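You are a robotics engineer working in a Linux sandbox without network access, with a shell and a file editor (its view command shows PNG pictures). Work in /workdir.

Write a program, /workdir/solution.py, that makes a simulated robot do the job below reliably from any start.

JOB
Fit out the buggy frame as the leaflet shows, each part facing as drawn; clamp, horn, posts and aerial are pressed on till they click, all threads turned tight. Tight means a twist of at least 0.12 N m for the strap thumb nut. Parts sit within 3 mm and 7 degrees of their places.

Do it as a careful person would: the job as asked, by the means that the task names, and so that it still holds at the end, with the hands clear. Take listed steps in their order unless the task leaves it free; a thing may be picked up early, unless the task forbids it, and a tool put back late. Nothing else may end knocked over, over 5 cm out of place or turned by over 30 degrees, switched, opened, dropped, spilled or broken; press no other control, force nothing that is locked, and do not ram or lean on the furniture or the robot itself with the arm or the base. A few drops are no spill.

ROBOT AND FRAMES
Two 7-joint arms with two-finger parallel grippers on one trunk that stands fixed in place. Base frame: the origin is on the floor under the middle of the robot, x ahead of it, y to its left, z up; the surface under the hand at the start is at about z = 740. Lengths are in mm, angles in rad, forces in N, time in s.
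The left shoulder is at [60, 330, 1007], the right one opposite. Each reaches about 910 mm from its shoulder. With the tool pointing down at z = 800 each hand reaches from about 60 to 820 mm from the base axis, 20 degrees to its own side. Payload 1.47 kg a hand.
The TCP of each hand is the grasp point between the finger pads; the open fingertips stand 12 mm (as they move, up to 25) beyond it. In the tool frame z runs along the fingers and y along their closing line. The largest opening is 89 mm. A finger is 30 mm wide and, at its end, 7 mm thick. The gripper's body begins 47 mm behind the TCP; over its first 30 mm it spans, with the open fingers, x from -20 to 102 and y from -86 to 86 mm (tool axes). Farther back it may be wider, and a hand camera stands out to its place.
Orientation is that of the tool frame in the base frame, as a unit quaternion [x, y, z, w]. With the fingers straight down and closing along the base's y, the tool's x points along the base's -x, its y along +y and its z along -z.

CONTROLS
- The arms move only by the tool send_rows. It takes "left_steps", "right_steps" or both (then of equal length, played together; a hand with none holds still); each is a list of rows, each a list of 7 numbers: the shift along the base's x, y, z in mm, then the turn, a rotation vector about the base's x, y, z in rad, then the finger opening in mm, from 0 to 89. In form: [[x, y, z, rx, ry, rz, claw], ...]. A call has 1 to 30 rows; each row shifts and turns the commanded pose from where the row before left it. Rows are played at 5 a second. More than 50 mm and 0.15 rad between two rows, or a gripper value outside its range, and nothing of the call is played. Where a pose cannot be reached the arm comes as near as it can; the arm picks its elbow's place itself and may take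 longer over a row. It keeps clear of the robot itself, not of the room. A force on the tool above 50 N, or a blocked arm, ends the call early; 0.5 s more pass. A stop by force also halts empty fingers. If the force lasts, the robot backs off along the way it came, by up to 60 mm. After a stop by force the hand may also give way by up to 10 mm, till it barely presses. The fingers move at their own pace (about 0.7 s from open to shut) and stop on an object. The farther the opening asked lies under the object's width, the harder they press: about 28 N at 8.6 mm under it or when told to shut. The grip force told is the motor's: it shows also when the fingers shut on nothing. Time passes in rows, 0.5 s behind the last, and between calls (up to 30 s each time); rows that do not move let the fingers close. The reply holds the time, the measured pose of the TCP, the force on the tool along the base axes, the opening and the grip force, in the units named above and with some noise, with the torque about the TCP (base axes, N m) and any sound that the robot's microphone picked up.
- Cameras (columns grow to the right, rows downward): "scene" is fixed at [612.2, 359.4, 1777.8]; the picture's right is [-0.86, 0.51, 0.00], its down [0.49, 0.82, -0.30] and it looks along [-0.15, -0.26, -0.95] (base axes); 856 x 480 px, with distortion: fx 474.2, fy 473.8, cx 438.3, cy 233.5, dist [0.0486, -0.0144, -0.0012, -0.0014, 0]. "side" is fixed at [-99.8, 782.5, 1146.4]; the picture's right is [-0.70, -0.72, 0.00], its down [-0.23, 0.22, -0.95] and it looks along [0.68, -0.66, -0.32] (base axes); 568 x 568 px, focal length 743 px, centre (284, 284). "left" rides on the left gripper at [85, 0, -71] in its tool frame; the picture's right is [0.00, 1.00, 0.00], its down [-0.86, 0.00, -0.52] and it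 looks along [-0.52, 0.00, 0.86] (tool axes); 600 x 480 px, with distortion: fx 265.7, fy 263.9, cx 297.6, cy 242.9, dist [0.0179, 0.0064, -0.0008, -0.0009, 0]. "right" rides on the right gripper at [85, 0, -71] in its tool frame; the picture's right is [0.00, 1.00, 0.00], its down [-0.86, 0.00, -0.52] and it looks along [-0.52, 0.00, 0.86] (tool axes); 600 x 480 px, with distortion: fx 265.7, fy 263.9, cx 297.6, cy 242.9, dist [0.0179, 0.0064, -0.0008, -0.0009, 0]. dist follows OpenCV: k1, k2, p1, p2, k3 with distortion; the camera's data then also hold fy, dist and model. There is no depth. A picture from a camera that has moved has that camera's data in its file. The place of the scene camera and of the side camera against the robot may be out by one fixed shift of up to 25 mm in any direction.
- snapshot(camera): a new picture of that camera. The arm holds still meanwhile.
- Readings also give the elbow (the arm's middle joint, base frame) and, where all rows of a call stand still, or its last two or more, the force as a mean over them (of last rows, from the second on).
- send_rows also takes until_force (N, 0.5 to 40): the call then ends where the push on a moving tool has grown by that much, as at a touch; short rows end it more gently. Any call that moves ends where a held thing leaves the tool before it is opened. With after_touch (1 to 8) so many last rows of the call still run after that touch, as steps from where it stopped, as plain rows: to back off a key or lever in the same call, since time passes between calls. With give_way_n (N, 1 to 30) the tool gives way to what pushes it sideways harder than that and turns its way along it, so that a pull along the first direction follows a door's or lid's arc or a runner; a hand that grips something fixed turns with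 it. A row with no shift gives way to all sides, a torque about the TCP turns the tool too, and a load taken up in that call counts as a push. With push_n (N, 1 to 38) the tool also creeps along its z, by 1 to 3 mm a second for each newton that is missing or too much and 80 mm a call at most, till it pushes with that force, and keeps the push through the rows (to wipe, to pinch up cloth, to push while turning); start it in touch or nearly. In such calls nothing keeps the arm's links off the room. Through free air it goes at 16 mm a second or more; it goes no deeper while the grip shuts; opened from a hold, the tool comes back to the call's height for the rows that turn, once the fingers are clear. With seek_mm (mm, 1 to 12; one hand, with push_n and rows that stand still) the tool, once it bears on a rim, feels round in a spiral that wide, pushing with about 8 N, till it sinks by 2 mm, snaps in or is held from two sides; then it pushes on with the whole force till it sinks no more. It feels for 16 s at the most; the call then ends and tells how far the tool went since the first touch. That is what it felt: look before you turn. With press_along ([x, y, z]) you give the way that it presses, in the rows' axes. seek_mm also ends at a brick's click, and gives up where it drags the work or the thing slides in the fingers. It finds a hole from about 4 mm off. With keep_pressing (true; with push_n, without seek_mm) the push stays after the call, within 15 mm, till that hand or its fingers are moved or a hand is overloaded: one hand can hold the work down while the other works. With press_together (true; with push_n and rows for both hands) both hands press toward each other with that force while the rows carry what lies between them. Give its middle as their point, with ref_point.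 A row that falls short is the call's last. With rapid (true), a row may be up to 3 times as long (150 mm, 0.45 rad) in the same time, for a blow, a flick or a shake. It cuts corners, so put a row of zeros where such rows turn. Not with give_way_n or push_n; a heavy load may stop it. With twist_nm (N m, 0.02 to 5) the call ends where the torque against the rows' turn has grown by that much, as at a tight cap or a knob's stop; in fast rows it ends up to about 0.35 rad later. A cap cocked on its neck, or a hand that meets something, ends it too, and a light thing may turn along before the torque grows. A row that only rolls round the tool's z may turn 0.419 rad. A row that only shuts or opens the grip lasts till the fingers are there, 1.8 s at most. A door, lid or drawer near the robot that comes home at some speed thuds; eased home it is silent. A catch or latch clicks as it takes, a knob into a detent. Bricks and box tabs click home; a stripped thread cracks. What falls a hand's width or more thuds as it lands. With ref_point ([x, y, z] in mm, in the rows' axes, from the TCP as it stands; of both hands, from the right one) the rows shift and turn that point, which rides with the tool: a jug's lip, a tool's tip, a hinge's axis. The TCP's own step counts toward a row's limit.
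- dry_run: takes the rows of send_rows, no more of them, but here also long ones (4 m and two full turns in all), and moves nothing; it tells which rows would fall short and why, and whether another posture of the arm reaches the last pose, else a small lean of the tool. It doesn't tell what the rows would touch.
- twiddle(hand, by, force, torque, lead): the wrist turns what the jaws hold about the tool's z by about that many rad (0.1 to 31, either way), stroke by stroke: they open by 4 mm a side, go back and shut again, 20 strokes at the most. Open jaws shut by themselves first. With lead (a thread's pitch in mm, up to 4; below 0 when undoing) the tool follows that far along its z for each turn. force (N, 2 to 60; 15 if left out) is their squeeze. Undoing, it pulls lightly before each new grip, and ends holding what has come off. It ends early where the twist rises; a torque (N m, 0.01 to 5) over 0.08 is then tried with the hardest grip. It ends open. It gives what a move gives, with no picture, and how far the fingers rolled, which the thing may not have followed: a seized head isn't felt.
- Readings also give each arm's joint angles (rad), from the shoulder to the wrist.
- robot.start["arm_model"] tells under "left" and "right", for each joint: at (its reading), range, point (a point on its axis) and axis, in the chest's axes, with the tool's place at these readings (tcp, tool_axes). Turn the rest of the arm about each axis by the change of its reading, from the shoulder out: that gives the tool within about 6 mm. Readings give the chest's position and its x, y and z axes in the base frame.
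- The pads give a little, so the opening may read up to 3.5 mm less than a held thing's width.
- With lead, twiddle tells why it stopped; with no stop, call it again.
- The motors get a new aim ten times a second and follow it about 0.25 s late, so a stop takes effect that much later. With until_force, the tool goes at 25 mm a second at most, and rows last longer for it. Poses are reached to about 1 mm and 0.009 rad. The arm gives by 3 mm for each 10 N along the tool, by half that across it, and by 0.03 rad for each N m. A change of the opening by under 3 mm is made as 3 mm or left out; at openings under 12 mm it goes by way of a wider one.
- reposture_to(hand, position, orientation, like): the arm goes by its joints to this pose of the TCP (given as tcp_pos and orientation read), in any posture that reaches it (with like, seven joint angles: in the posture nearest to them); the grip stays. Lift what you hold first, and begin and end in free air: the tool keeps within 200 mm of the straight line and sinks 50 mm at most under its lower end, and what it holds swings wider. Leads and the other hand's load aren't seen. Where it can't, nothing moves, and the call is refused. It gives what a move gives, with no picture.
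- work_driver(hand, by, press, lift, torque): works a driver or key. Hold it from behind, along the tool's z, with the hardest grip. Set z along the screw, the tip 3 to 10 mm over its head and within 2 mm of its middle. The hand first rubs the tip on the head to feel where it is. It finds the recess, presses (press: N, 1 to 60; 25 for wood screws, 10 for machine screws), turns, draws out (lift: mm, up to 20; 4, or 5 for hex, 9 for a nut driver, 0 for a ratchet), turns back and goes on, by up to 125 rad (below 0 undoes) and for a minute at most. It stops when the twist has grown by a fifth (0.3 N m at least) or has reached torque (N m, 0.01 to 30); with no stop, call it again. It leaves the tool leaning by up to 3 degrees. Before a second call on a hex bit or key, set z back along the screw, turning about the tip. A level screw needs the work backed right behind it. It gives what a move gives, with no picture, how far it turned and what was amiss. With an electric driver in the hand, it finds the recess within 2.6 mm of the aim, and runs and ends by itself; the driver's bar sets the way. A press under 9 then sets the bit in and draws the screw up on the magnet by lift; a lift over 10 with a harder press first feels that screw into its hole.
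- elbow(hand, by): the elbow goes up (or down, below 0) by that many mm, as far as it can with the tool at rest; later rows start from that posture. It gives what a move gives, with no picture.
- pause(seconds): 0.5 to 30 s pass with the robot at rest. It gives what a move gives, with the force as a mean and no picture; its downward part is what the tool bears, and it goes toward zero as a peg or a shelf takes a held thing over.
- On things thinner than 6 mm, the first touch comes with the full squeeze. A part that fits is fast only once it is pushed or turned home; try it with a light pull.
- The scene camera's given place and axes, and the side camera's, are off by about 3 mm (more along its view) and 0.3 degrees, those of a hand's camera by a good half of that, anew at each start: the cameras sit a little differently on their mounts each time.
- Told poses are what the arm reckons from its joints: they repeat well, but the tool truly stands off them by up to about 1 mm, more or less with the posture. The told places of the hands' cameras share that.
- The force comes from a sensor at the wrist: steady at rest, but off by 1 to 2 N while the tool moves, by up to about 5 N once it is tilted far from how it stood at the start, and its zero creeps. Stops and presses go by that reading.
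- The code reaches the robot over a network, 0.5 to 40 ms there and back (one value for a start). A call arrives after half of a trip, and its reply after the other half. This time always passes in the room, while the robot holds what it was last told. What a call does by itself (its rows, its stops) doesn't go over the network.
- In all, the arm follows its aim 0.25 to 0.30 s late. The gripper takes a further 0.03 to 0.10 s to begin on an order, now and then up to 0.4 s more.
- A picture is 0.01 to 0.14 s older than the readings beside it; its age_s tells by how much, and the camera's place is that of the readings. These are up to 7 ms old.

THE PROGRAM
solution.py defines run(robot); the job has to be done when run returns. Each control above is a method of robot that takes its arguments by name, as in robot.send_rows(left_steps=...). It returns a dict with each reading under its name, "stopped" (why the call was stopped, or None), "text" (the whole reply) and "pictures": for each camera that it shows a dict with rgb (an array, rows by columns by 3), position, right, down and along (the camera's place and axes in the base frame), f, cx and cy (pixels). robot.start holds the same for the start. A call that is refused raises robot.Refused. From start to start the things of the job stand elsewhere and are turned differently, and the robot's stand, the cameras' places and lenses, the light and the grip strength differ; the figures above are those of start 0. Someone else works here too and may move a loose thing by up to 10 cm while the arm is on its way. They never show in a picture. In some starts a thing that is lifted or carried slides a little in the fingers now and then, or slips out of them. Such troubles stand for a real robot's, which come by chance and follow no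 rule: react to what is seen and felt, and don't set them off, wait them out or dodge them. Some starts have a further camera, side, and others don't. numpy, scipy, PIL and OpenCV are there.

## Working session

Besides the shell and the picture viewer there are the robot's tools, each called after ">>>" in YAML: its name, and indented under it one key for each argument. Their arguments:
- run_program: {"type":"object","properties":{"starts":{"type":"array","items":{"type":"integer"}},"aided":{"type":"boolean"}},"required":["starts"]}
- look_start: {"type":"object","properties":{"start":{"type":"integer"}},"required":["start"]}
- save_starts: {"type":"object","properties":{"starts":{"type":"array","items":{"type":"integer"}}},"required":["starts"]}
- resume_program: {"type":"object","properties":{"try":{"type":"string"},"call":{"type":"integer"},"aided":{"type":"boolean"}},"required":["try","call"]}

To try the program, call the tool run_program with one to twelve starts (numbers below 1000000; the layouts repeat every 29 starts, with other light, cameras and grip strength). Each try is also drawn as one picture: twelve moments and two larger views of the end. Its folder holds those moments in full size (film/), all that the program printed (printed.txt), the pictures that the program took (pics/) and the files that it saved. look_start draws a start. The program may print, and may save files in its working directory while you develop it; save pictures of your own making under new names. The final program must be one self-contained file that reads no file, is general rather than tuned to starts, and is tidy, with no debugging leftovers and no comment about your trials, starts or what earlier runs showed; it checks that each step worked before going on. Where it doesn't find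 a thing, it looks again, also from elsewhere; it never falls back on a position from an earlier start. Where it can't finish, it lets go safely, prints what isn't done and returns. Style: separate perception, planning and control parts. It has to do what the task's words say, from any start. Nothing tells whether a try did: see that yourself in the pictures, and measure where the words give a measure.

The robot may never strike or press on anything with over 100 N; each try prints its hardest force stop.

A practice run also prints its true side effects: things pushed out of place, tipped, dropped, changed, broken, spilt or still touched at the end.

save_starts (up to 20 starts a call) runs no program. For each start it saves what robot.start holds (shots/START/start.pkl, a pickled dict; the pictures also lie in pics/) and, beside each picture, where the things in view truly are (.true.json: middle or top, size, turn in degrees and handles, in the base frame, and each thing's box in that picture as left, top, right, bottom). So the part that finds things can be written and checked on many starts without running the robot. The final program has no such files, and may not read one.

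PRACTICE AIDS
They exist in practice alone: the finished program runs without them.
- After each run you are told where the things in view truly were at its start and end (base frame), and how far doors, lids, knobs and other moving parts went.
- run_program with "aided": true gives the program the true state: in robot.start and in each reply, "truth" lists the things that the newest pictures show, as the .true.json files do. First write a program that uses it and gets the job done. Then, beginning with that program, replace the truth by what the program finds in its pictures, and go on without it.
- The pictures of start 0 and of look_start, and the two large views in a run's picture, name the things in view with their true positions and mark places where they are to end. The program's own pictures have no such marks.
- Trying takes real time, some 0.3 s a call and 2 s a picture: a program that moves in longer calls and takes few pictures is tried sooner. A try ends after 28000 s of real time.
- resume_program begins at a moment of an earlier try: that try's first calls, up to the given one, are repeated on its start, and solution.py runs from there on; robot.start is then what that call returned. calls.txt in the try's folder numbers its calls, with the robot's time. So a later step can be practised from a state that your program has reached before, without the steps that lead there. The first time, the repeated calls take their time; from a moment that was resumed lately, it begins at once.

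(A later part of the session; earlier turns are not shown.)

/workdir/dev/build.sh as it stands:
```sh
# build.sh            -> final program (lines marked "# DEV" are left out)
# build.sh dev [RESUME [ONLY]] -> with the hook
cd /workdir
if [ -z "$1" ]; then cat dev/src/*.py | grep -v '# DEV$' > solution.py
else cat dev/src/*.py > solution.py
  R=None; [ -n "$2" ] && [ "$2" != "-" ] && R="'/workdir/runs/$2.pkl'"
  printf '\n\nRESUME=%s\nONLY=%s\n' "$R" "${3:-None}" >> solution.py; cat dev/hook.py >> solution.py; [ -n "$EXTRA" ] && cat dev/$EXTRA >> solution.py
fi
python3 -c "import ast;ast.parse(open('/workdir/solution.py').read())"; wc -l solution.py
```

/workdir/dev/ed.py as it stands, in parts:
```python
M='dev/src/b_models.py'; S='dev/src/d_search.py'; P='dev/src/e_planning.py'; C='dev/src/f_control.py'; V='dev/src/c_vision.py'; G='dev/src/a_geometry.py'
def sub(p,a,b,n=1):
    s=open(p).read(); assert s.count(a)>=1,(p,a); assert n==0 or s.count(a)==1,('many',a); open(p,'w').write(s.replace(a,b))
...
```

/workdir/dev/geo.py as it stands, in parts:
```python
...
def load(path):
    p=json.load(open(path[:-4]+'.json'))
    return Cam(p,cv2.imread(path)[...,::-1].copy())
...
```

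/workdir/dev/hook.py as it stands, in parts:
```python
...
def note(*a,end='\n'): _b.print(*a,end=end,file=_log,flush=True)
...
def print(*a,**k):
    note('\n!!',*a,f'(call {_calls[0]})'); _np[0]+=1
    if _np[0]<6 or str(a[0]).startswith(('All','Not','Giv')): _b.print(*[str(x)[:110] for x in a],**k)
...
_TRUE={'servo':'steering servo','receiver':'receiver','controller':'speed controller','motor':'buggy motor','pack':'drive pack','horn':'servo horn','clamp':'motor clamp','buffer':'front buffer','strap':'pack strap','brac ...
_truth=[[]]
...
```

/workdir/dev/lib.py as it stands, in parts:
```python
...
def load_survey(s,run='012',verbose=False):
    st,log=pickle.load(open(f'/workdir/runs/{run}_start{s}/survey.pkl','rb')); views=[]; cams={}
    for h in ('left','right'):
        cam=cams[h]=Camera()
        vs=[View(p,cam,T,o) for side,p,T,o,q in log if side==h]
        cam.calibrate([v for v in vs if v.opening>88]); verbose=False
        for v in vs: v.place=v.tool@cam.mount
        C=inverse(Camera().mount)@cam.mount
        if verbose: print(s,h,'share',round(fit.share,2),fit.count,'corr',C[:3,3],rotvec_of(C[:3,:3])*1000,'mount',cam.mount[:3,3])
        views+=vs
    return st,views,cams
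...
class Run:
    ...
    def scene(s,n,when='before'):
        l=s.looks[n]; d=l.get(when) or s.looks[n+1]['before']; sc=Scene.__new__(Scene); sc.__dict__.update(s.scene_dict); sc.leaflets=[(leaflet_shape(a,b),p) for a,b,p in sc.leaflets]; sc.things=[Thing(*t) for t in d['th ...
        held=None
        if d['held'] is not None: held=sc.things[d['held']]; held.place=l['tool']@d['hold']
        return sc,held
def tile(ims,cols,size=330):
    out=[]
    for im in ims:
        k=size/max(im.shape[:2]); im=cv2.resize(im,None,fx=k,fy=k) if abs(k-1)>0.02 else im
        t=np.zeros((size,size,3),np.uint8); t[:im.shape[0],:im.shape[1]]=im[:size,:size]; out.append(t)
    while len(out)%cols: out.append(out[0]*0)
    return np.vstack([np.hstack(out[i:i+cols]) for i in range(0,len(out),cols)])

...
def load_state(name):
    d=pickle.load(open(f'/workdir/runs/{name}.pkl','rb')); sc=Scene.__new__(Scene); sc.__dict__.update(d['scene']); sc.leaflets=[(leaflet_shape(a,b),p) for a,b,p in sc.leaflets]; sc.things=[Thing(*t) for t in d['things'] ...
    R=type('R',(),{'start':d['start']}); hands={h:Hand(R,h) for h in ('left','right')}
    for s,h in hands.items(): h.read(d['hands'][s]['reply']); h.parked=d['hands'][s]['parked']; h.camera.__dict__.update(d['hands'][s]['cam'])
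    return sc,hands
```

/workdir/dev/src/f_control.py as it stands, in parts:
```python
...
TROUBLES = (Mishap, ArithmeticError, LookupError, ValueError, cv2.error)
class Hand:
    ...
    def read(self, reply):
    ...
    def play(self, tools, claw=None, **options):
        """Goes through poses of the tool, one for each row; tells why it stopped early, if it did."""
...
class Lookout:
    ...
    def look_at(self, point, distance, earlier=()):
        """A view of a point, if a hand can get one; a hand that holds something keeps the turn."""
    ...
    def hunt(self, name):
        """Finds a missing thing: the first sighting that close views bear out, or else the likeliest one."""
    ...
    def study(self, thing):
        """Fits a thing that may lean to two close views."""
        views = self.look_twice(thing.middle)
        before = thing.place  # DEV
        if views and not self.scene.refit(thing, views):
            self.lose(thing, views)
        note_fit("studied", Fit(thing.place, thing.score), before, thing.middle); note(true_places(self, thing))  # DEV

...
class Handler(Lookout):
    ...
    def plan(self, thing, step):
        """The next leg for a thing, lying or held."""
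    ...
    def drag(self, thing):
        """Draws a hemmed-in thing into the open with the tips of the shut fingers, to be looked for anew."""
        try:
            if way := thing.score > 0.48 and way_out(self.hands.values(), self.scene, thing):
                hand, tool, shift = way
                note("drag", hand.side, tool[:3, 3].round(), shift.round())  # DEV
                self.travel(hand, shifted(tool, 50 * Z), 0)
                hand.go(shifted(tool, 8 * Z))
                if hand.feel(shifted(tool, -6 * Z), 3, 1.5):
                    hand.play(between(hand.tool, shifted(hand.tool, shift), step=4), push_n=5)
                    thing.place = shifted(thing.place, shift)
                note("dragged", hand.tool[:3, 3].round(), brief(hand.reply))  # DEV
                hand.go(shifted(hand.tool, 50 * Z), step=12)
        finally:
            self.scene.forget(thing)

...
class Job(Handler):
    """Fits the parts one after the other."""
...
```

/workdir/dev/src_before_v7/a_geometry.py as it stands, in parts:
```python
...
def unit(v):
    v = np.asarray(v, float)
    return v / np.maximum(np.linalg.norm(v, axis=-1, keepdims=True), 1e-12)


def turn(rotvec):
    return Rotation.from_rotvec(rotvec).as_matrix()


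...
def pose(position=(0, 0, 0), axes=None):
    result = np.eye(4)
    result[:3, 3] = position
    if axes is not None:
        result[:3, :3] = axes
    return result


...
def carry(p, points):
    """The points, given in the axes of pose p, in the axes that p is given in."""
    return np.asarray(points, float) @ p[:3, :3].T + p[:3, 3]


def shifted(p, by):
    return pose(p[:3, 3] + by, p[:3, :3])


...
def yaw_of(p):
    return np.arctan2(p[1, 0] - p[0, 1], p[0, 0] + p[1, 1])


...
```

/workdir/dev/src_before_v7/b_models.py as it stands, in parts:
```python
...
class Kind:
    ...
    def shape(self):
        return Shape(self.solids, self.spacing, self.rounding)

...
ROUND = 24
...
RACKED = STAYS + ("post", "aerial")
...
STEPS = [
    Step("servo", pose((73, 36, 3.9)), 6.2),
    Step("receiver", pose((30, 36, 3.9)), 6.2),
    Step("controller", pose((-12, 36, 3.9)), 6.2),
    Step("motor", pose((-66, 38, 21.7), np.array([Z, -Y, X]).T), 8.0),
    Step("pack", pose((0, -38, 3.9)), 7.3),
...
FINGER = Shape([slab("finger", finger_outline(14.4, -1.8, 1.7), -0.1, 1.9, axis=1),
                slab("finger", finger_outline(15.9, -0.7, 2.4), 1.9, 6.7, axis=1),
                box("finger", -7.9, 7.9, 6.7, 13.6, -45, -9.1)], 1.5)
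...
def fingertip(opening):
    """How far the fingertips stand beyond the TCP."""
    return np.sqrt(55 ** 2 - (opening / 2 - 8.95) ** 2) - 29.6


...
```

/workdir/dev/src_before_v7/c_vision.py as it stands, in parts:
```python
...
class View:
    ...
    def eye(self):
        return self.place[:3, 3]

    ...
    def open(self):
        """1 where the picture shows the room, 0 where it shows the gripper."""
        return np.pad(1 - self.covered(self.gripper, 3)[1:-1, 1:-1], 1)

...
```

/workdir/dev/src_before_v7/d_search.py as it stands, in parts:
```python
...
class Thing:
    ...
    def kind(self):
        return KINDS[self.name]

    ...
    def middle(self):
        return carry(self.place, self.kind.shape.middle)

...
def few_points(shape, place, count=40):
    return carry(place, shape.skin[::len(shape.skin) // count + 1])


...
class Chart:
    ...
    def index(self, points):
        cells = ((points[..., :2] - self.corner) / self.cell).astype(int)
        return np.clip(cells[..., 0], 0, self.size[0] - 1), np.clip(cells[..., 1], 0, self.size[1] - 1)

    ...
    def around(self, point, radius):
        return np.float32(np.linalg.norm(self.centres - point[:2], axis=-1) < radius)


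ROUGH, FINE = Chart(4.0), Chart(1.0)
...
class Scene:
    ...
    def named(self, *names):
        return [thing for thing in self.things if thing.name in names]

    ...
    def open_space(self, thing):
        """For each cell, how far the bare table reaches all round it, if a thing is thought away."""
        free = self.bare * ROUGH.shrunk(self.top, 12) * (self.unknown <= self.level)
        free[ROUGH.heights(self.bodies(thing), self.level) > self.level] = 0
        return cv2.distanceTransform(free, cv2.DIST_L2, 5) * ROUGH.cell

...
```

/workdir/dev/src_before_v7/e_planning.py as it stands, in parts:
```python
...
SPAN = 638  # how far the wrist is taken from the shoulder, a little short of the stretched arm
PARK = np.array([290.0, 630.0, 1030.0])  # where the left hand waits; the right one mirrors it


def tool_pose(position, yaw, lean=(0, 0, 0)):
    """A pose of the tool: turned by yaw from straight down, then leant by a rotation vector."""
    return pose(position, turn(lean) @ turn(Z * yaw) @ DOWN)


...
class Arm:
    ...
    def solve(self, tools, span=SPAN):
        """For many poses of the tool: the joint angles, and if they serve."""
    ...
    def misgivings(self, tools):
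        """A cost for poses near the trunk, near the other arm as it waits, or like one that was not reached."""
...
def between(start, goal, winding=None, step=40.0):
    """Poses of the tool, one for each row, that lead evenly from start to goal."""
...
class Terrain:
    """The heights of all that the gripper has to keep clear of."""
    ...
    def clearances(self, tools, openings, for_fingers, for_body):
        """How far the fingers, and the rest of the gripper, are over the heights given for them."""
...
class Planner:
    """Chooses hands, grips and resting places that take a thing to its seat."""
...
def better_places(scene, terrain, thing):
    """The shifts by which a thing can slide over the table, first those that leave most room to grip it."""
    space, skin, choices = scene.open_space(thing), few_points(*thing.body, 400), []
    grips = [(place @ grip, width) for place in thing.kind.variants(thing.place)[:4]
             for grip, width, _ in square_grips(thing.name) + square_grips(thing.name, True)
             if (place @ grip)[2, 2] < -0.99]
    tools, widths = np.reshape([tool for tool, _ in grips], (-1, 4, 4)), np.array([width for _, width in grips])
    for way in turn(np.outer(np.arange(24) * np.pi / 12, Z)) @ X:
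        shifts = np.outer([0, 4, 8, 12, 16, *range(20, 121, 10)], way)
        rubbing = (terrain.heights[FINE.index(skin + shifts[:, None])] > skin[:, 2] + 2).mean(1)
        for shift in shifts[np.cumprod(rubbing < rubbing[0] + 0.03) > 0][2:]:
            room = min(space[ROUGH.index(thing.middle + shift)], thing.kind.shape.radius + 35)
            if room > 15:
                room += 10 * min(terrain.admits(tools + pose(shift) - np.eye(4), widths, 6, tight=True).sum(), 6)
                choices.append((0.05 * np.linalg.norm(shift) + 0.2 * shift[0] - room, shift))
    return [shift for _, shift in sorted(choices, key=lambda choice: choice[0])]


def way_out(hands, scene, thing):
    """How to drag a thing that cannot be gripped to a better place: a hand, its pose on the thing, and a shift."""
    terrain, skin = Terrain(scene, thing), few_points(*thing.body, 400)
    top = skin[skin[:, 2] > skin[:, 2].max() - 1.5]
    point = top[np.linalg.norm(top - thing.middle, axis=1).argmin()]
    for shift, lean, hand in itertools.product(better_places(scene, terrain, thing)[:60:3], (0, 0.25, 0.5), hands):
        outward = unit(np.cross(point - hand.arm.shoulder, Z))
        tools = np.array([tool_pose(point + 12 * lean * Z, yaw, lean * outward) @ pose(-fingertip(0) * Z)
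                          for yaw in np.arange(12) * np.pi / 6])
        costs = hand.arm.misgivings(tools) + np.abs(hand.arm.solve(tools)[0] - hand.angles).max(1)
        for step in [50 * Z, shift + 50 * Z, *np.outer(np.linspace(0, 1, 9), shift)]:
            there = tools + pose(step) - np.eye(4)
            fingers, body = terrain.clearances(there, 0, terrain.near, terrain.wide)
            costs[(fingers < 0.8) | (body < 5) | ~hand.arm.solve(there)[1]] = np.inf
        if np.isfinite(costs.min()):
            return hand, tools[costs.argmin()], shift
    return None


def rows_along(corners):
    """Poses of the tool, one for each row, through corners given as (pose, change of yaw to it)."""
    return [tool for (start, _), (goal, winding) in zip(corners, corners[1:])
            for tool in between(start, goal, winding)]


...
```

View /workdir/out/m.png

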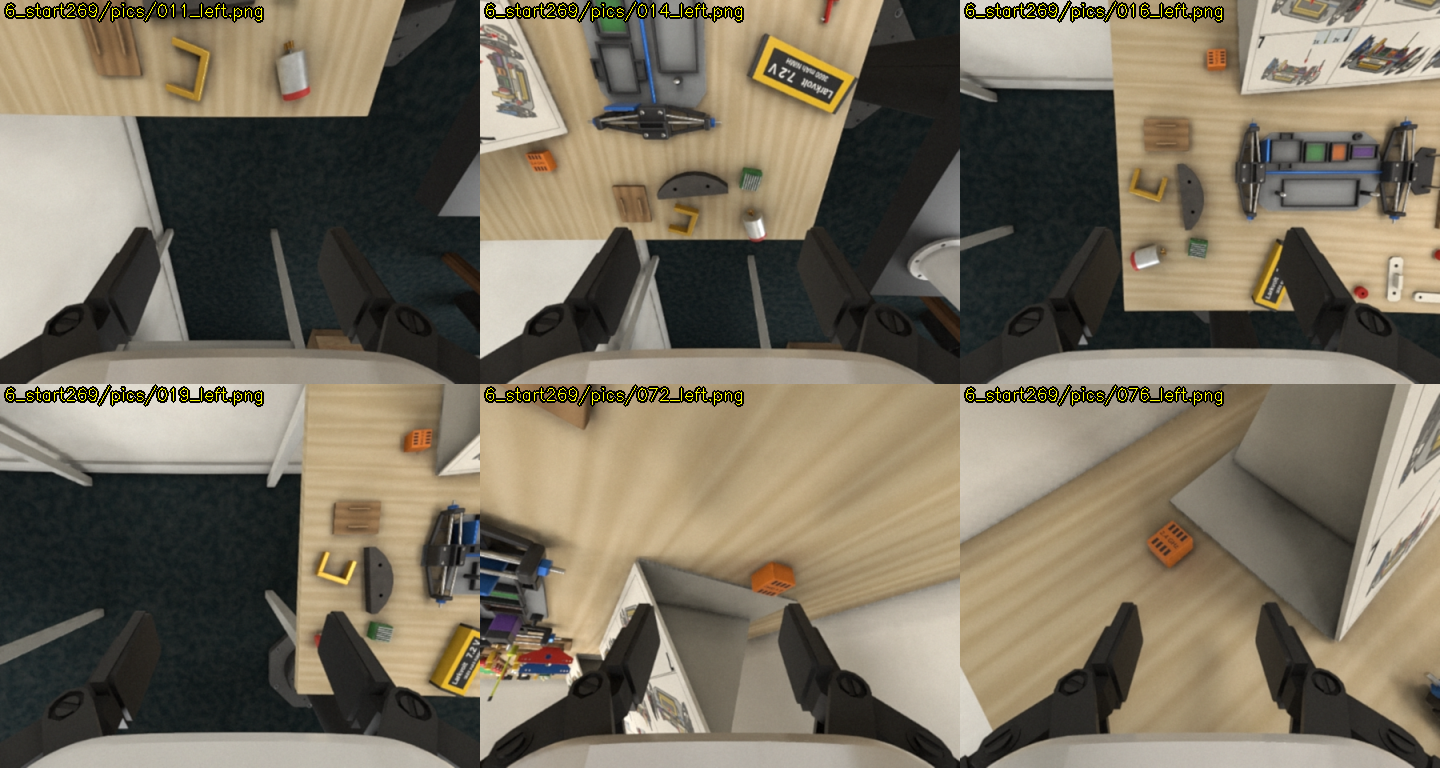

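```bash
cd /workdir/dev && cat > t_269c.py <<'E'
from lib import *
sc,hands=load_state('067_start269/stateS')
th=sc.named('receiver')[0]; th.place,th.score=pickle.load(open('/workdir/out/rec269.pkl','rb'))
T=Terrain(sc,th); h=hands['left']; arm=h.arm
print([s.round() for s in better_places(sc,T,th)[:60:3]])
skin=few_points(*th.body,400); top=skin[skin[:,2]>skin[:,2].max()-1.5]
mid=top[np.linalg.norm(top-th.middle,axis=1).argmin()]; near=top[np.linalg.norm(top-arm.shoulder,axis=1).argmin()]
print(mid,near,np.linalg.norm(mid-arm.shoulder),np.linalg.norm(near-arm.shoulder))
for share in (0,0.3,0.5,0.7):
  point=mid+share*(near-mid)
  for lean in (0.5,0.75,0.9,1.0,1.1):
    outward=unit(np.cross(point-arm.shoulder,Z))
    tools=np.array([tool_pose(point+12*lean*Z,yaw,lean*outward)@pose(-fingertip(0)*Z) for yaw in np.arange(12)*np.pi/6])
    f,b=T.clearances(tools,0,T.near,T.wide)
    print(share,lean,'clear',''.join('x' if c else '.' for c in (f>0.8)&(b>5)),[''.join('x' if c else '.' for c in arm.solve(tools,sp)[1]) for sp in (638,643,647)])
E
python3 t_269c.py
```

```text
[array([-116.,   31.,    0.]), array([-97.,  26.,   0.]), array([-87.,  50.,   0.]), array([-77.,  21.,   0.]), array([-71.,  71.,   0.]), array([-52.,  30.,   0.]), array([-43.,  25.,   0.]), array([-42.,  42.,   0.]), array([-35.,  35.,   0.]), array([-40.,  69.,   0.]), array([-30.,  52.,   0.]), array([-15.,  26.,   0.]), array([-26.,  97.,   0.]), array([-18.,  68.,   0.]), array([-10.,  39.,   0.]), array([-31., 116.,   0.]), array([ 0., 50.,  0.]), array([ 0., 70.,  0.]), array([ 0., 90.,  0.]), array([15., 26.,  0.])]
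[918.869  99.694 758.208] [905.367 110.902 757.21 ] 923.4189202958835 908.376132762524
0 0.5 clear ............ ['............', '............', '............']
0 0.75 clear ............ ['............', '............', '............']
0 0.9 clear ............ ['............', '............', '............']
0 1.0 clear ............ ['............', '............', '............']
0 1.1 clear .........x.. ['............', '............', '............']
0.3 0.5 clear ............ ['............', '............', '............']
0.3 0.75 clear ............ ['............', '............', '............']
0.3 0.9 clear ............ ['............', '............', '............']
0.3 1.0 clear ........xx.. ['............', '............', '............']
0.3 1.1 clear ........xx.. ['............', '............', '............']
0.5 0.5 clear ............ ['............', '............', '............']
0.5 0.75 clear ............ ['............', '............', '............']
0.5 0.9 clear ........xxx. ['............', '............', '............']
0.5 1.0 clear ........xx.. ['............', '............', '............']
0.5 1.1 clear ......x.xx.. ['............', '............', '............']
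0.7 0.5 clear ............ ['............', '............', '............']
0.7 0.75 clear ........x... ['............', '............', 'xxxxxxxxxxxx']
0.7 0.9 clear ........xxx. ['............', '............', '............']
0.7 1.0 clear ......x.xx.. ['............', '............', '............']
0.7 1.1 clear ......x.xx.. ['............', '............', '............']
```

```bash
cd /workdir/dev && cat > t_moves.py <<'E'
from lib import *
import sys
rng=np.random.default_rng(int(sys.argv[1])); half=int(sys.argv[1])%2
by={}
for f in sorted(glob.glob('/workdir/runs/0[4-6]*_start*/stateS.pkl')):
    by[int(f.split('start')[1].split('/')[0])%29]=f[len('/workdir/runs/'):-4]
if half==0: print(len(by),'layouts')
out=[]; total=risky=0
for L,name in sorted(by.items()):
    if L%2!=half: continue
    sc,hands=load_state(name); sc.haunts=[]
    for th in sc.named(*[s.name for s in STEPS if s.name not in RACKED]):
        step=next(s for s in STEPS if s.name==th.name); home=th.place; space=sc.open_space(th); n=0
        for k in range(40):
            if n==6: break
            th.place=shifted(home,rng.uniform(50,100)*turn(Z*rng.uniform(0,6.283))@X)
            if space[ROUGH.index(carry(th.place,th.kind.shape.corners))].min()<4 or space[ROUGH.index(th.middle)]<8: continue
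            n+=1; total+=1
            far=min(np.linalg.norm(th.middle-h.arm.shoulder) for h in hands.values())
            leaf=(sc.unknown*ROUGH.around(th.middle,90)).max()>sc.level+80
            if far<830 and not leaf: continue
            risky+=1; t=time.time(); res=None
            for g in ('square','skew','cramped'):
                if Planner(hands,sc,th,step,[],g).plan(): res=g; break
            if not res: res='drag' if way_out(hands.values(),sc,th) else 'NONE'
            out.append((name,th.name,home,th.place,res))
            if res in('drag','NONE'): print(L,th.name,th.middle.round(),round(far),leaf,res,round(time.time()-t),flush=True)
        th.place=home
    pickle.dump(out,open(f'/workdir/out/moves{half}.pkl','wb'))
import collections; print(total,risky,collections.Counter(o[-1] for o in out))
E
(OMP_NUM_THREADS=1 timeout 560 python3 t_moves.py 0 > ../out/mv0.txt 2>&1 &) ; OMP_NUM_THREADS=1 timeout 560 python3 t_moves.py 1 > ../out/mv1.txt 2>&1; sleep 5; cat ../out/mv0.txt ../out/mv1.txt
```

```text
28 layouts
2 motor [902. 142. 758.] 898 False NONE 16
8 receiver [912.  83. 749.] 924 True NONE 25
16 clamp [831. 190. 748.] 825 True NONE 19
24 nut [ 915. -317.  746.] 894 False NONE 32
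24 nut [ 922. -259.  746.] 903 False NONE 32
24 nut [ 856. -175.  746.] 851 True NONE 22
24 motor [911. 307. 758.] 887 True NONE 14
1046 91 Counter({'square': 78, 'NONE': 7, 'skew': 6})
1 motor [896. 342. 758.] 873 True NONE 14
1 motor [922. 354. 758.] 898 True NONE 14
1 motor [901. 360. 758.] 878 True NONE 14
3 nut [ 803. -145.  746.] 809 True NONE 24
7 horn [ 929. -250.  746.] 910 True NONE 26
7 horn [ 954. -218.  746.] 938 True NONE 26
11 clamp [809. 118. 748.] 820 True drag 11
15 horn [ 808. -228.  746.] 799 True NONE 26
15 horn [ 821. -271.  746.] 807 True NONE 26
17 motor [803.  87. 758.] 821 True NONE 15
21 nut [ 900. -265.  746.] 882 True NONE 22
23 horn [ 843. -335.  746.] 825 True NONE 25
23 horn [ 775. -337.  746.] 761 True NONE 26
27 nut [ 721. -304.  746.] 711 True NONE 25
896 104 Counter({'square': 81, 'NONE': 13, 'skew': 8, 'drag': 1, 'cramped': 1})
```

```bash
cd /workdir/dev && cat > t_moves2.py <<'E'
from lib import *
out=sum((pickle.load(open(f'/workdir/out/moves{h}.pkl','rb')) for h in (0,1)),[]); ims=[]
for k,(name,n,home,place,res) in enumerate([o for o in out if o[-1] in('NONE','drag')]):
    sc,hands=load_state(name); th=min(sc.named(n),key=lambda t:np.abs(t.place-home).sum()); h0=th.middle; th.place=place
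    T=Terrain(sc,th); im=np.clip(40+(T.heights-sc.level)*np.where(T.heights>sc.level+.5,0.7,0)+50*(T.heights>sc.level+.5),0,255).astype(np.uint8); im=cv2.cvtColor(im,cv2.COLOR_GRAY2BGR)
    i,j=FINE.index(carry(th.place,th.kind.shape.skin)); im[i,j]=(0,128,255); i,j=FINE.index(th.middle)
    a,b=FINE.index(h0); cv2.circle(im,(int(b),int(a)),4,(0,255,0),1)
    im=cv2.copyMakeBorder(im,200,200,200,200,cv2.BORDER_CONSTANT)[i+200-170:i+200+100,j+200-135:j+200+135][::-1,::-1].copy()
    far=min(np.linalg.norm(th.middle-h.arm.shoulder) for h in hands.values())
    cv2.putText(im,f'{k} {n} {far:.0f} {res}',(3,262),0,0.5,(0,255,255),1); ims.append(im)
cv2.imwrite('/workdir/out/m.png',tile(ims,6,270))
E
python3 t_moves2.py
```

```text
(no output)
```

View /workdir/out/m.png

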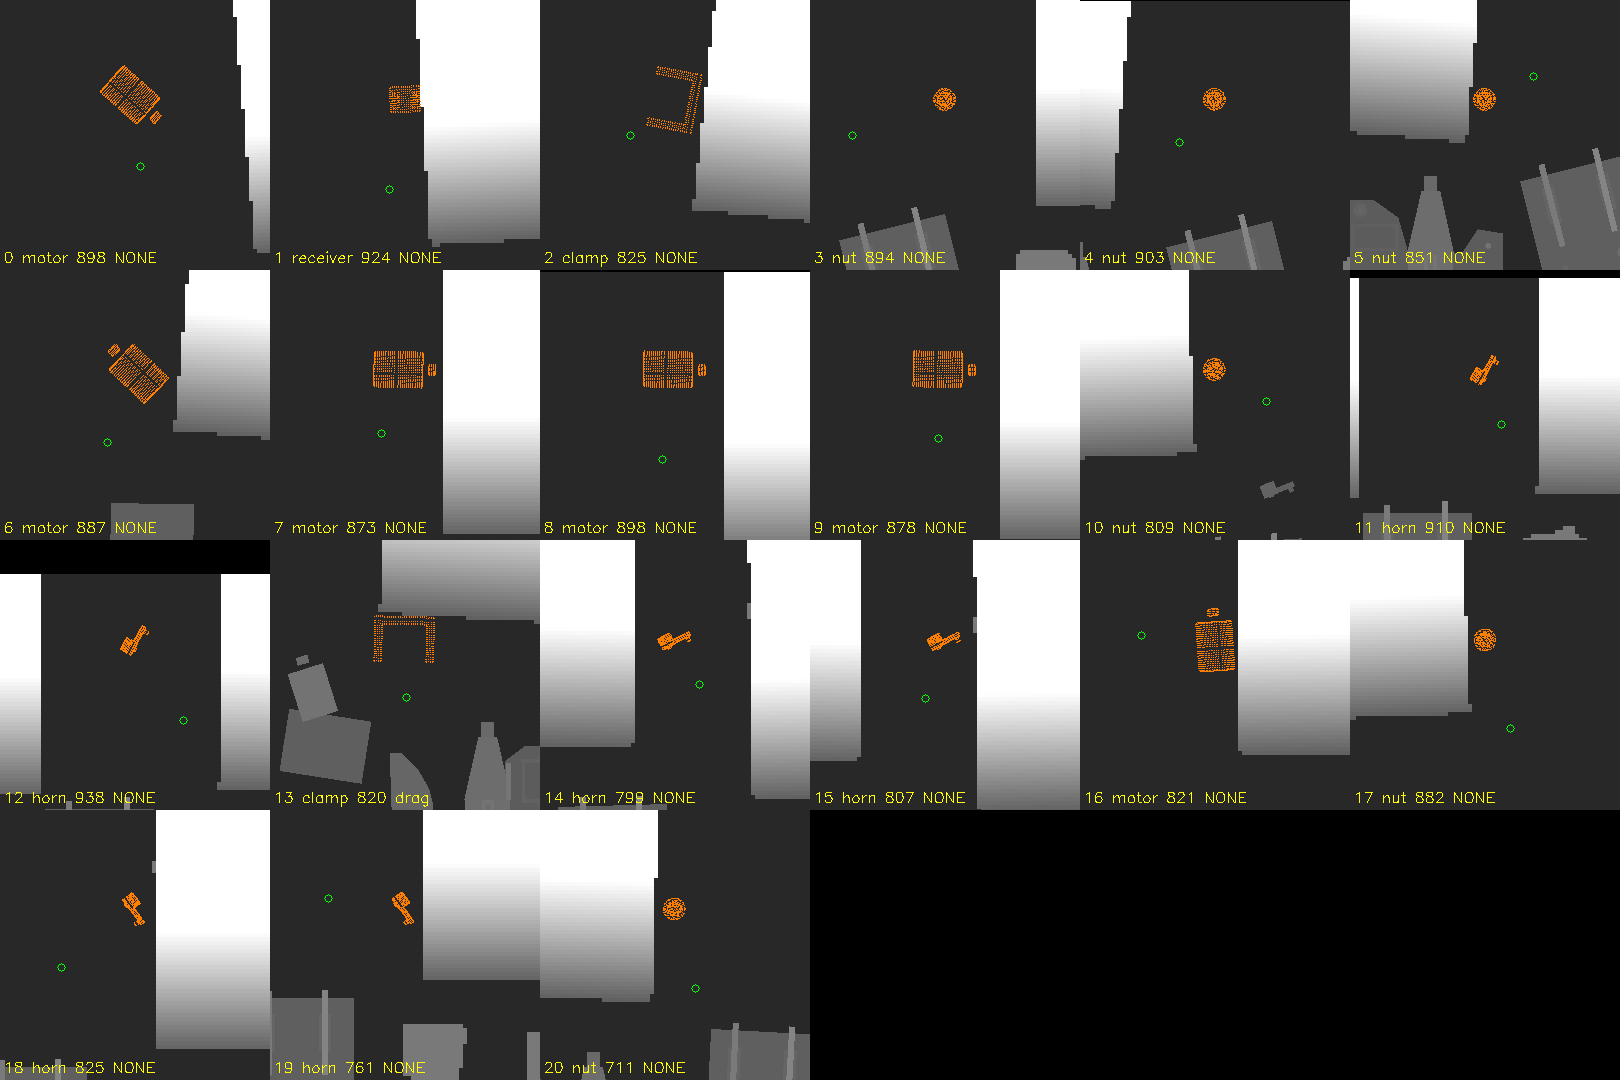

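```bash
cd /workdir && cat dev/ed.py && python3 - <<'E'
import sys; sys.path.insert(0,'dev')
p='dev/src/e_planning.py'; s=open(p).read()
a=s.index('def way_out('); b=s.index('def rows_along(')
s=s[:a]+'''def touches(point):
    """Poses of the tool, upright and leaning all ways, that have the lowest spot of the shut fingers on a point."""
    ways = turn(np.outer(np.arange(24) * np.pi / 12, Z)) @ X
    tools = np.array([tool_pose(point, yaw, lean) for yaw in np.arange(12) * np.pi / 6
                      for lean in np.vstack([0 * X] + [angle * ways for angle in (0.25, 0.5, 0.75, 1.0)])])
    tips = np.vstack([FINGER.corners, FINGER.corners * (1, -1, 1)]) + fingertip(0) * Z
    tips = tips @ tools[:, :3, :3].transpose(0, 2, 1)
    lowest = tips[..., 2:] < tips[..., 2:].min(1, keepdims=True) + 1
    tools[:, :3, 3] -= (tips * lowest).sum(1) / lowest.sum(1)
    return tools


def way_out(hands, scene, thing):
    """How to drag a thing that cannot be gripped to a better place: a hand, its pose on the thing, and a shift."""
    terrain, skin = Terrain(scene, thing), few_points(*thing.body, 400)
    top = skin[skin[:, 2] > skin[:, 2].max() - 1.5]
    tools = touches(top[np.linalg.norm(top - thing.middle, axis=1).argmin()])
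    shifts, least, best = better_places(scene, terrain, thing)[:60:3], np.inf, None

    def sift(arm, some, *steps):
        """Those of some poses that stay clear and in reach when they are shifted by each of the steps."""
        for step in steps:
            if len(some):
                there = tools[some] + pose(step) - np.eye(4)
                fingers, body = terrain.clearances(there, 0, terrain.near, terrain.wide)
                some = some[(fingers > 0.8) & (body > 5) & arm.solve(there)[1]]
        return some

    for hand in hands:
        costs = (15 * np.arccos(-tools[:, 2, 2].clip(-1, 1)) + hand.arm.misgivings(tools)
                 + 0.3 * np.abs(hand.arm.solve(tools)[0] - hand.angles).max(1))
        starts = sift(hand.arm, np.argsort(costs), 0 * Z, 50 * Z)
        for rank, shift in enumerate(shifts):
            good = sift(hand.arm, starts[costs[starts] + rank < least], shift + 50 * Z,
                        *np.outer(np.linspace(1, 0.125, 8), shift))
            if len(good):
                least, best = costs[good[0]] + rank, (hand, tools[good[0]], shift)
    return best


'''+s[b:]
open(p,'w').write(s)
E
cd dev; cat > t_moves3.py <<'E'
from lib import *
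import sys
out=sum((pickle.load(open(f'/workdir/out/moves{h}.pkl','rb')) for h in (0,1)),[])
for k,(name,n,home,place,res) in enumerate([o for o in out if o[-1] in('NONE','drag')]):
    if k%2!=int(sys.argv[1]): continue
    sc,hands=load_state(name); th=min(sc.named(n),key=lambda t:np.abs(t.place-home).sum()); th.place=place; t=time.time()
    far=min(np.linalg.norm(th.middle-h.arm.shoulder) for h in hands.values())
    w=way_out(hands.values(),sc,th); t=round(time.time()-t,1)
    if w:
        th.place=shifted(place,w[2]); step=next(s for s in STEPS if s.name==n)
        then=next((g for g in ('square','skew') if Planner(hands,sc,th,step,[],g).plan()),None)
        print(k,n,round(far),w[0].side,w[1][:3,2].round(2),w[2].round(),t,'then',then,flush=True)
    else: print(k,n,round(far),None,t,flush=True)
E
(OMP_NUM_THREADS=1 python3 t_moves3.py 0 > ../out/mv0.txt 2>&1 &) ; OMP_NUM_THREADS=1 python3 t_moves3.py 1 > ../out/mv1.txt 2>&1; sleep 15; cat ../out/mv0.txt ../out/mv1.txt | sort -n
```

```text
M='dev/src/b_models.py'; S='dev/src/d_search.py'; P='dev/src/e_planning.py'; C='dev/src/f_control.py'; V='dev/src/c_vision.py'; G='dev/src/a_geometry.py'
def sub(p,a,b,n=1):
    s=open(p).read(); assert s.count(a)>=1,(p,a); assert n==0 or s.count(a)==1,('many',a); open(p,'w').write(s.replace(a,b))
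def span(p,a,b,new):
    s=open(p).read(); assert s.count(a)==1,(s.count(a),a); i=s.index(a); j=s.index(b,i+1); open(p,'w').write(s[:i]+new+s[j:])
0 motor 898 left [ 0.81  0.22 -0.54] [-120.    0.    0.] 4.3 then square
1 receiver 924 None 7.2
2 clamp 825 left [ 0.42 -0.73 -0.54] [-95.  55.   0.] 6.1 then square
3 nut 894 None 15.0
4 nut 903 None 14.8
5 nut 851 None 5.5
6 motor 887 left [ 0.66 -0.18 -0.73] [-14.  14.   0.] 1.8 then square
7 motor 873 left [ 0.59 -0.34 -0.73] [-77.  21.   0.] 1.6 then square
8 motor 898 left [ 0.73 -0.42 -0.54] [-120.    0.    0.] 1.7 then square
9 motor 878 left [ 0.59 -0.34 -0.73] [-120.    0.    0.] 1.8 then square
10 nut 809 None 6.9
11 horn 910 None 2.5
12 horn 938 None 2.7
13 clamp 820 left [ 0.46 -0.12 -0.88] [-43. -25.   0.] 6.1 then square
14 horn 799 None 1.6
15 horn 807 None 1.6
16 motor 821 left [ 0.48 -0.48 -0.73] [-95.  55.   0.] 1.9 then square
17 nut 882 None 6.1
18 horn 825 None 1.7
19 horn 761 right [ 0.34 -0.59 -0.73] [-35.  35.   0.] 1.7 then square
20 nut 711 right [ 0.34  0.59 -0.73] [-52. -30.   0.] 7.3 then square
```

```bash
cd /workdir && python3 - <<'E'
import sys; sys.path.insert(0,'dev')
from ed import *
sub(C,"hand.play(between(hand.tool, shifted(hand.tool, shift), step=4), push_n=5)","hand.play(between(hand.tool, shifted(hand.tool, shift), step=4), push_n=5, press_along=[0, 0, -1])")
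E
cat > dev/x_lean.py <<'E'

_touches=touches
def _xfit(self,step):
    global touches
    if step is not STEPS[0]: return
    for name,lean in (('receiver',1.0),('motor',0.75),('nut',0.75),('horn',0.75),('clamp',1.0),('controller',0.75),('nut',1.0),('motor',1.0)):
        try:
            if not self.scene.named(name): self.hunt(name)
            th=max(self.scene.named(name),key=lambda t:t.middle[0])
            self.study(th); m0=th.middle
            touches=lambda p,lean=lean:(lambda T:T[np.abs(np.arccos(-T[:,2,2].clip(-1,1))-lean)<0.02])(_touches(p))
            note('\nTEST',name,lean,m0.round(),np.degrees(yaw_of(th.place)).round())
            self.drag(th); exp=th.middle
            self.look_at(exp,250)
            note('\nRESULT',name,'expected',(exp-m0).round(),'true',[( (np.array(t['centre'])-m0).round(),t.get('tilt')) for t in _truth[0] if t['name']==_TRUE[name]])
        except TROUBLES as m: note('\nmishap',m)
Job.fit=_xfit
E
EXTRA=x_lean.py bash dev/build.sh dev -
```

```text
2757 solution.py
```

>>> run_program:
  starts: [269,230]
  aided: true

```text
start 269: the program ran to its end; ended at 383 s after 168 calls; force stops 0; side effects: none; picture: runs/070_start269/film.png
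truly, at the start (base frame, mm): buggy motor middle [473.0, 221.0, 758.0], turned 107.0 degrees; speed controller middle [486.0, 131.0, 751.0], turned -100.0 degrees; receiver middle [822.0, 99.0, 749.0], turned -178.0 degrees; steering servo middle [464.0, -425.0, 762.0], turned 164.0 degrees; drive pack middle [433.0, -20.0, 751.0], turned -21.0 degrees; pack strap middle [384.0, -376.0, 749.0], turned -92.0 degrees; front buffer middle [586.0, 141.0, 749.0], turned -84.0 degrees; buffer brace middle [422.0, -250.0, 748.0], turned 92.0 degrees; short red damper stay middle [709.0, -335.0, 767.0], turned -89.0 degrees; tall blue damper stay middle [710.0, -391.0, 774.0], turned -89.0 degrees; motor clamp middle [608.0, 222.0, 748.0], turned 162.0 degrees; strap thumb nut middle [472.0, -328.0, 746.0], turned -171.0 degrees; body post middle [597.0, -335.0, 778.0], turned -89.0 degrees; strap thumb nut middle [396.0, -186.0, 746.0], turned 0.0 degrees; body post middle [598.0, -395.0, 778.0], turned -89.0 degrees; servo horn middle [412.0, -91.0, 746.0], turned 94.0 degrees
truly, at the end (base frame, mm): buggy motor middle [453.0, 215.0, 758.0], turned 109.0 degrees; speed controller middle [420.0, 150.0, 751.0], turned -99.0 degrees; receiver middle [702.0, 99.0, 749.0], turned -178.0 degrees; steering servo middle [464.0, -425.0, 762.0], turned 164.0 degrees; drive pack middle [433.0, -20.0, 751.0], turned -21.0 degrees; pack strap middle [384.0, -376.0, 749.0], turned -92.0 degrees; front buffer middle [586.0, 141.0, 749.0], turned -84.0 degrees; buffer brace middle [422.0, -250.0, 748.0], turned 92.0 degrees; short red damper stay middle [709.0, -335.0, 767.0], turned -89.0 degrees; tall blue damper stay middle [710.0, -391.0, 774.0], turned -89.0 degrees;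 motor clamp middle [520.0, 221.0, 748.0], turned 161.0 degrees; strap thumb nut middle [456.0, -328.0, 746.0], turned -169.0 degrees; body post middle [597.0, -335.0, 778.0], turned -89.0 degrees; strap thumb nut middle [395.0, -186.0, 746.0], turned 0.0 degrees; body post middle [598.0, -395.0, 778.0], turned -89.0 degrees; servo horn middle [463.0, -168.0, 746.0], turned 98.0 degrees
All parts are fitted.

start 230: the program ran to its end; ended at 400 s after 179 calls; force stops 0; side effects: none; picture: runs/070_start230/film.png
truly, at the start (base frame, mm): buggy motor middle [509.0, 262.0, 758.0], turned -143.0 degrees; speed controller middle [676.0, 202.0, 751.0], turned -21.0 degrees; receiver middle [387.0, 131.0, 749.0], turned -148.0 degrees; steering servo middle [269.0, -390.0, 762.0], turned 33.0 degrees; drive pack middle [294.0, 11.0, 751.0], turned 131.0 degrees; pack strap middle [328.0, -196.0, 749.0], turned -78.0 degrees; front buffer middle [550.0, 112.0, 749.0], turned -91.0 degrees; buffer brace middle [256.0, -271.0, 748.0], turned 178.0 degrees; short red damper stay middle [564.0, -364.0, 767.0], turned -93.0 degrees; tall blue damper stay middle [561.0, -420.0, 774.0], turned -93.0 degrees; motor clamp middle [298.0, 166.0, 748.0], turned -49.0 degrees; strap thumb nut middle [324.0, -453.0, 746.0], turned 141.0 degrees; body post middle [452.0, -356.0, 778.0], turned -93.0 degrees; strap thumb nut middle [641.0, -325.0, 746.0], turned -97.0 degrees; body post middle [449.0, -416.0, 778.0], turned -93.0 degrees; servo horn middle [322.0, -370.0, 746.0], turned -142.0 degrees
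truly, at the end (base frame, mm): buggy motor middle [329.0, 189.0, 758.0], turned -163.0 degrees; speed controller middle [648.0, 210.0, 751.0], turned -20.0 degrees; receiver middle [339.0, 83.0, 749.0], turned -148.0 degrees; steering servo middle [269.0, -390.0, 762.0], turned 33.0 degrees; drive pack middle [294.0, 11.0, 751.0], turned 131.0 degrees; pack strap middle [328.0, -196.0, 749.0], turned -78.0 degrees; front buffer middle [550.0, 112.0, 749.0], turned -91.0 degrees; buffer brace middle [256.0, -271.0, 748.0], turned 178.0 degrees; short red damper stay middle [564.0, -364.0, 767.0], turned -93.0 degrees; tall blue damper stay middle [561.0, -420.0, 774.0], turned -93.0 degrees; motor clamp middle [265.0, 169.0, 748.0], turned -52.0 degrees; strap thumb nut middle [289.0, -463.0, 746.0], turned 82.0 degrees; body post middle [452.0, -356.0, 778.0], turned -93.0 degrees; strap thumb nut middle [614.0, -312.0, 746.0], turned -101.0 degrees; body post middle [449.0, -416.0, 778.0], turned -93.0 degrees; servo horn middle [322.0, -369.0, 746.0], turned -142.0 degrees
All parts are fitted.
```

```bash
cd /workdir; for s in 269 230; do grep -a -o 'TEST.*\|RESULT.*\|drag [lr].*\|dragged [^/]*/[^/]*\|mishap.*\|\[call.*' runs/070_start$s/log.txt | cut -c1-200; echo; done
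```

```text
TEST receiver 1.0 [822.  98. 749.] 2.0
drag left [825. 112. 781.] [-120.    0.    0.]
RESULT receiver expected [-120.    0.    0.] true [(array([-120.,    1.,    0.]), 0)]
TEST motor 0.75 [473. 221. 758.] -73.0
drag left [472. 216. 803.] [-52. -30.   0.]
RESULT motor expected [-52. -30.   0.] true [(array([-3., -1., -0.]), 11)]
TEST nut 0.75 [ 472. -328.  746.] 1.0
drag right [ 474. -324.  778.] [-30.   0.   0.]
RESULT nut expected [-30.   0.   0.] true [(array([-16.,  -0.,   0.]), 0), (array([-76., 142.,   0.]), 0)]
TEST horn 0.75 [411. -92. 745.] 175.0
drag right [414. -99. 779.] [-7. -4.  0.]
RESULT horn expected [0. 0. 0.] true [(array([ 52., -76.,   1.]), 90)]
TEST clamp 1.0 [608. 221. 748.] 161.0
drag right [585. 233. 779.] [-120.    0.    0.]
RESULT clamp expected [-120.    0.    0.] true [(array([-88.,   0.,   0.]), 90)]
TEST controller 0.75 [485. 131. 751.] 80.0
drag right [488. 135. 789.] [-68.  18.   0.]
mishap the right hand fell short
TEST nut 1.0 [ 395. -186.  746.] -0.0
drag right [ 385. -178.  773.] [6. 6. 0.]
RESULT nut expected [6. 6. 0.] true [(array([  61., -142.,    0.]), 0), (array([-0.,  0.,  0.]), 0)]
TEST motor 1.0 [445. 221. 758.] -71.0
drag left [442. 236. 799.] [-20. -35.   0.]
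RESULT motor expected [-20. -35.   0.] true [(array([ 8., -6.,  0.]), 41)]

TEST receiver 1.0 [387. 130. 749.] 32.0
drag left [389. 144. 779.] [-49. -49.   0.]
RESULT receiver expected [-49. -49.   0.] true [(array([-48., -47.,  -0.]), 0)]
TEST motor 0.75 [509. 262. 758.] 35.0
drag left [510. 266. 804.] [-104.  -60.    0.]
RESULT motor expected [0. 0. 0.] true [(array([-67., -40.,  -0.]), 69)]
TEST nut 0.75 [ 642. -325.  746.] 0.0
drag right [ 640. -323.  778.] [-69.  40.   0.]
RESULT nut expected [-69.  40.   0.] true [(array([-318., -128.,    0.]), 0), (array([-28.,  13.,   0.]), 0)]
TEST horn 0.75 [ 323. -369.  745.] -61.0
drag right [ 335. -371.  778.] [ -60. -104.    0.]
RESULT horn expected [ -60. -104.    0.] true [(array([-1.,  0.,  1.]), 90)]
TEST clamp 1.0 [298. 166. 748.] -49.0
drag left [312. 167. 779.] [-14.   8.   0.]
RESULT clamp expected [-14.   8.   0.] true [(array([-13.,   8.,   0.]), 90)]
TEST controller 0.75 [676. 202. 751.] 159.0
drag left [671. 207. 787.] [-29.   8.   0.]
RESULT controller expected [-29.   8.   0.] true [(array([-28.,   8.,  -0.]), 0)]
TEST nut 1.0 [ 324. -452.  746.] 0.0
drag right [ 339. -448.  775.] [-68. -18.   0.]
RESULT nut expected [-68. -18.   0.] true [(array([-35., -11.,   0.]), 180), (array([290., 140.,   0.]), 0)]
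TEST motor 1.0 [442. 222. 758.] 18.0
drag left [440. 236. 799.] [-116.  -31.    0.]
RESULT motor expected [-116.  -31.    0.] true [(array([-113.,  -33.,   -0.]), 79)]
```

```bash
cd /workdir && python3 - <<'E'
import sys; sys.path.insert(0,'dev')
from ed import *
sub(P,'''    for way in turn(np.outer(np.arange(24) * np.pi / 12, Z)) @ X:
        shifts = np.outer([0, 4, 8, 12, 16, *range(20, 121, 10)], way)
''','''    for way in COMPASS:
        rolls = thing.kind.turns == ROUND and abs(thing.place[2, 2]) < 0.5 and abs(way @ thing.place[:3, 2]) < 0.95
        shifts = np.outer([0, 4, 8, 12, 16, *range(20, 121, 10)], way)
''')
sub(P,"choices.append((0.05 * np.linalg.norm(shift) + 0.2 * shift[0] - room, shift))","choices.append((0.05 * np.linalg.norm(shift) + 0.2 * shift[0] + 100 * rolls - room, shift))")
sub(P,'''    ways = turn(np.outer(np.arange(24) * np.pi / 12, Z)) @ X
    tools = np.array([tool_pose(point, yaw, lean) for yaw in np.arange(12) * np.pi / 6
                      for lean in np.vstack([0 * X] + [angle * ways for angle in (0.25, 0.5, 0.75, 1.0)])])
''','''    leans = np.vstack([0 * X] + [angle * COMPASS for angle in (0.25, 0.5, 0.75, 1.0)])
    tools = np.array([tool_pose(point, yaw, lean) for yaw in np.arange(12) * np.pi / 6 for lean in leans])
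''')
sub(P,'''PARK = np.array([290.0, 630.0, 1030.0])  # where the left hand waits; the right one mirrors it
''','''PARK = np.array([290.0, 630.0, 1030.0])  # where the left hand waits; the right one mirrors it
COMPASS = turn(np.outer(np.arange(24) * np.pi / 12, Z)) @ X  # level directions all round
''')
E
cd dev; (OMP_NUM_THREADS=1 python3 t_moves3.py 0 > ../out/mv0.txt 2>&1 &) ; OMP_NUM_THREADS=1 python3 t_moves3.py 1 > ../out/mv1.txt 2>&1; sleep 15; cat ../out/mv0.txt ../out/mv1.txt | sort -n | grep -v 'None [0-9]'; cd ..; bash dev/build.sh dev - '[4,8,10,11]'
```

```text
0 motor 898 left [ 0.68 -0.   -0.73] [-15. -26.   0.] 4.4 then None
2 clamp 825 left [ 0.42 -0.73 -0.54] [-95.  55.   0.] 6.2 then square
6 motor 887 left [ 0.66 -0.18 -0.73] [10. 17.  0.] 1.8 then None
7 motor 873 left [ 0.59 -0.34 -0.73] [-5. 19.  0.] 1.6 then square
8 motor 898 left [ 0.73 -0.42 -0.54] [-2.  8.  0.] 1.7 then None
9 motor 878 left [ 0.66 -0.18 -0.73] [-2.  8.  0.] 1.8 then None
13 clamp 820 left [ 0.46 -0.12 -0.88] [-43. -25.   0.] 6.1 then square
16 motor 821 left [ 0.34 -0.59 -0.73] [-120.    0.    0.] 1.9 then square
19 horn 761 right [ 0.34 -0.59 -0.73] [-35.  35.   0.] 1.7 then square
20 nut 711 right [ 0.34  0.59 -0.73] [-52. -30.   0.] 7.4 then square
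2741 solution.py
```

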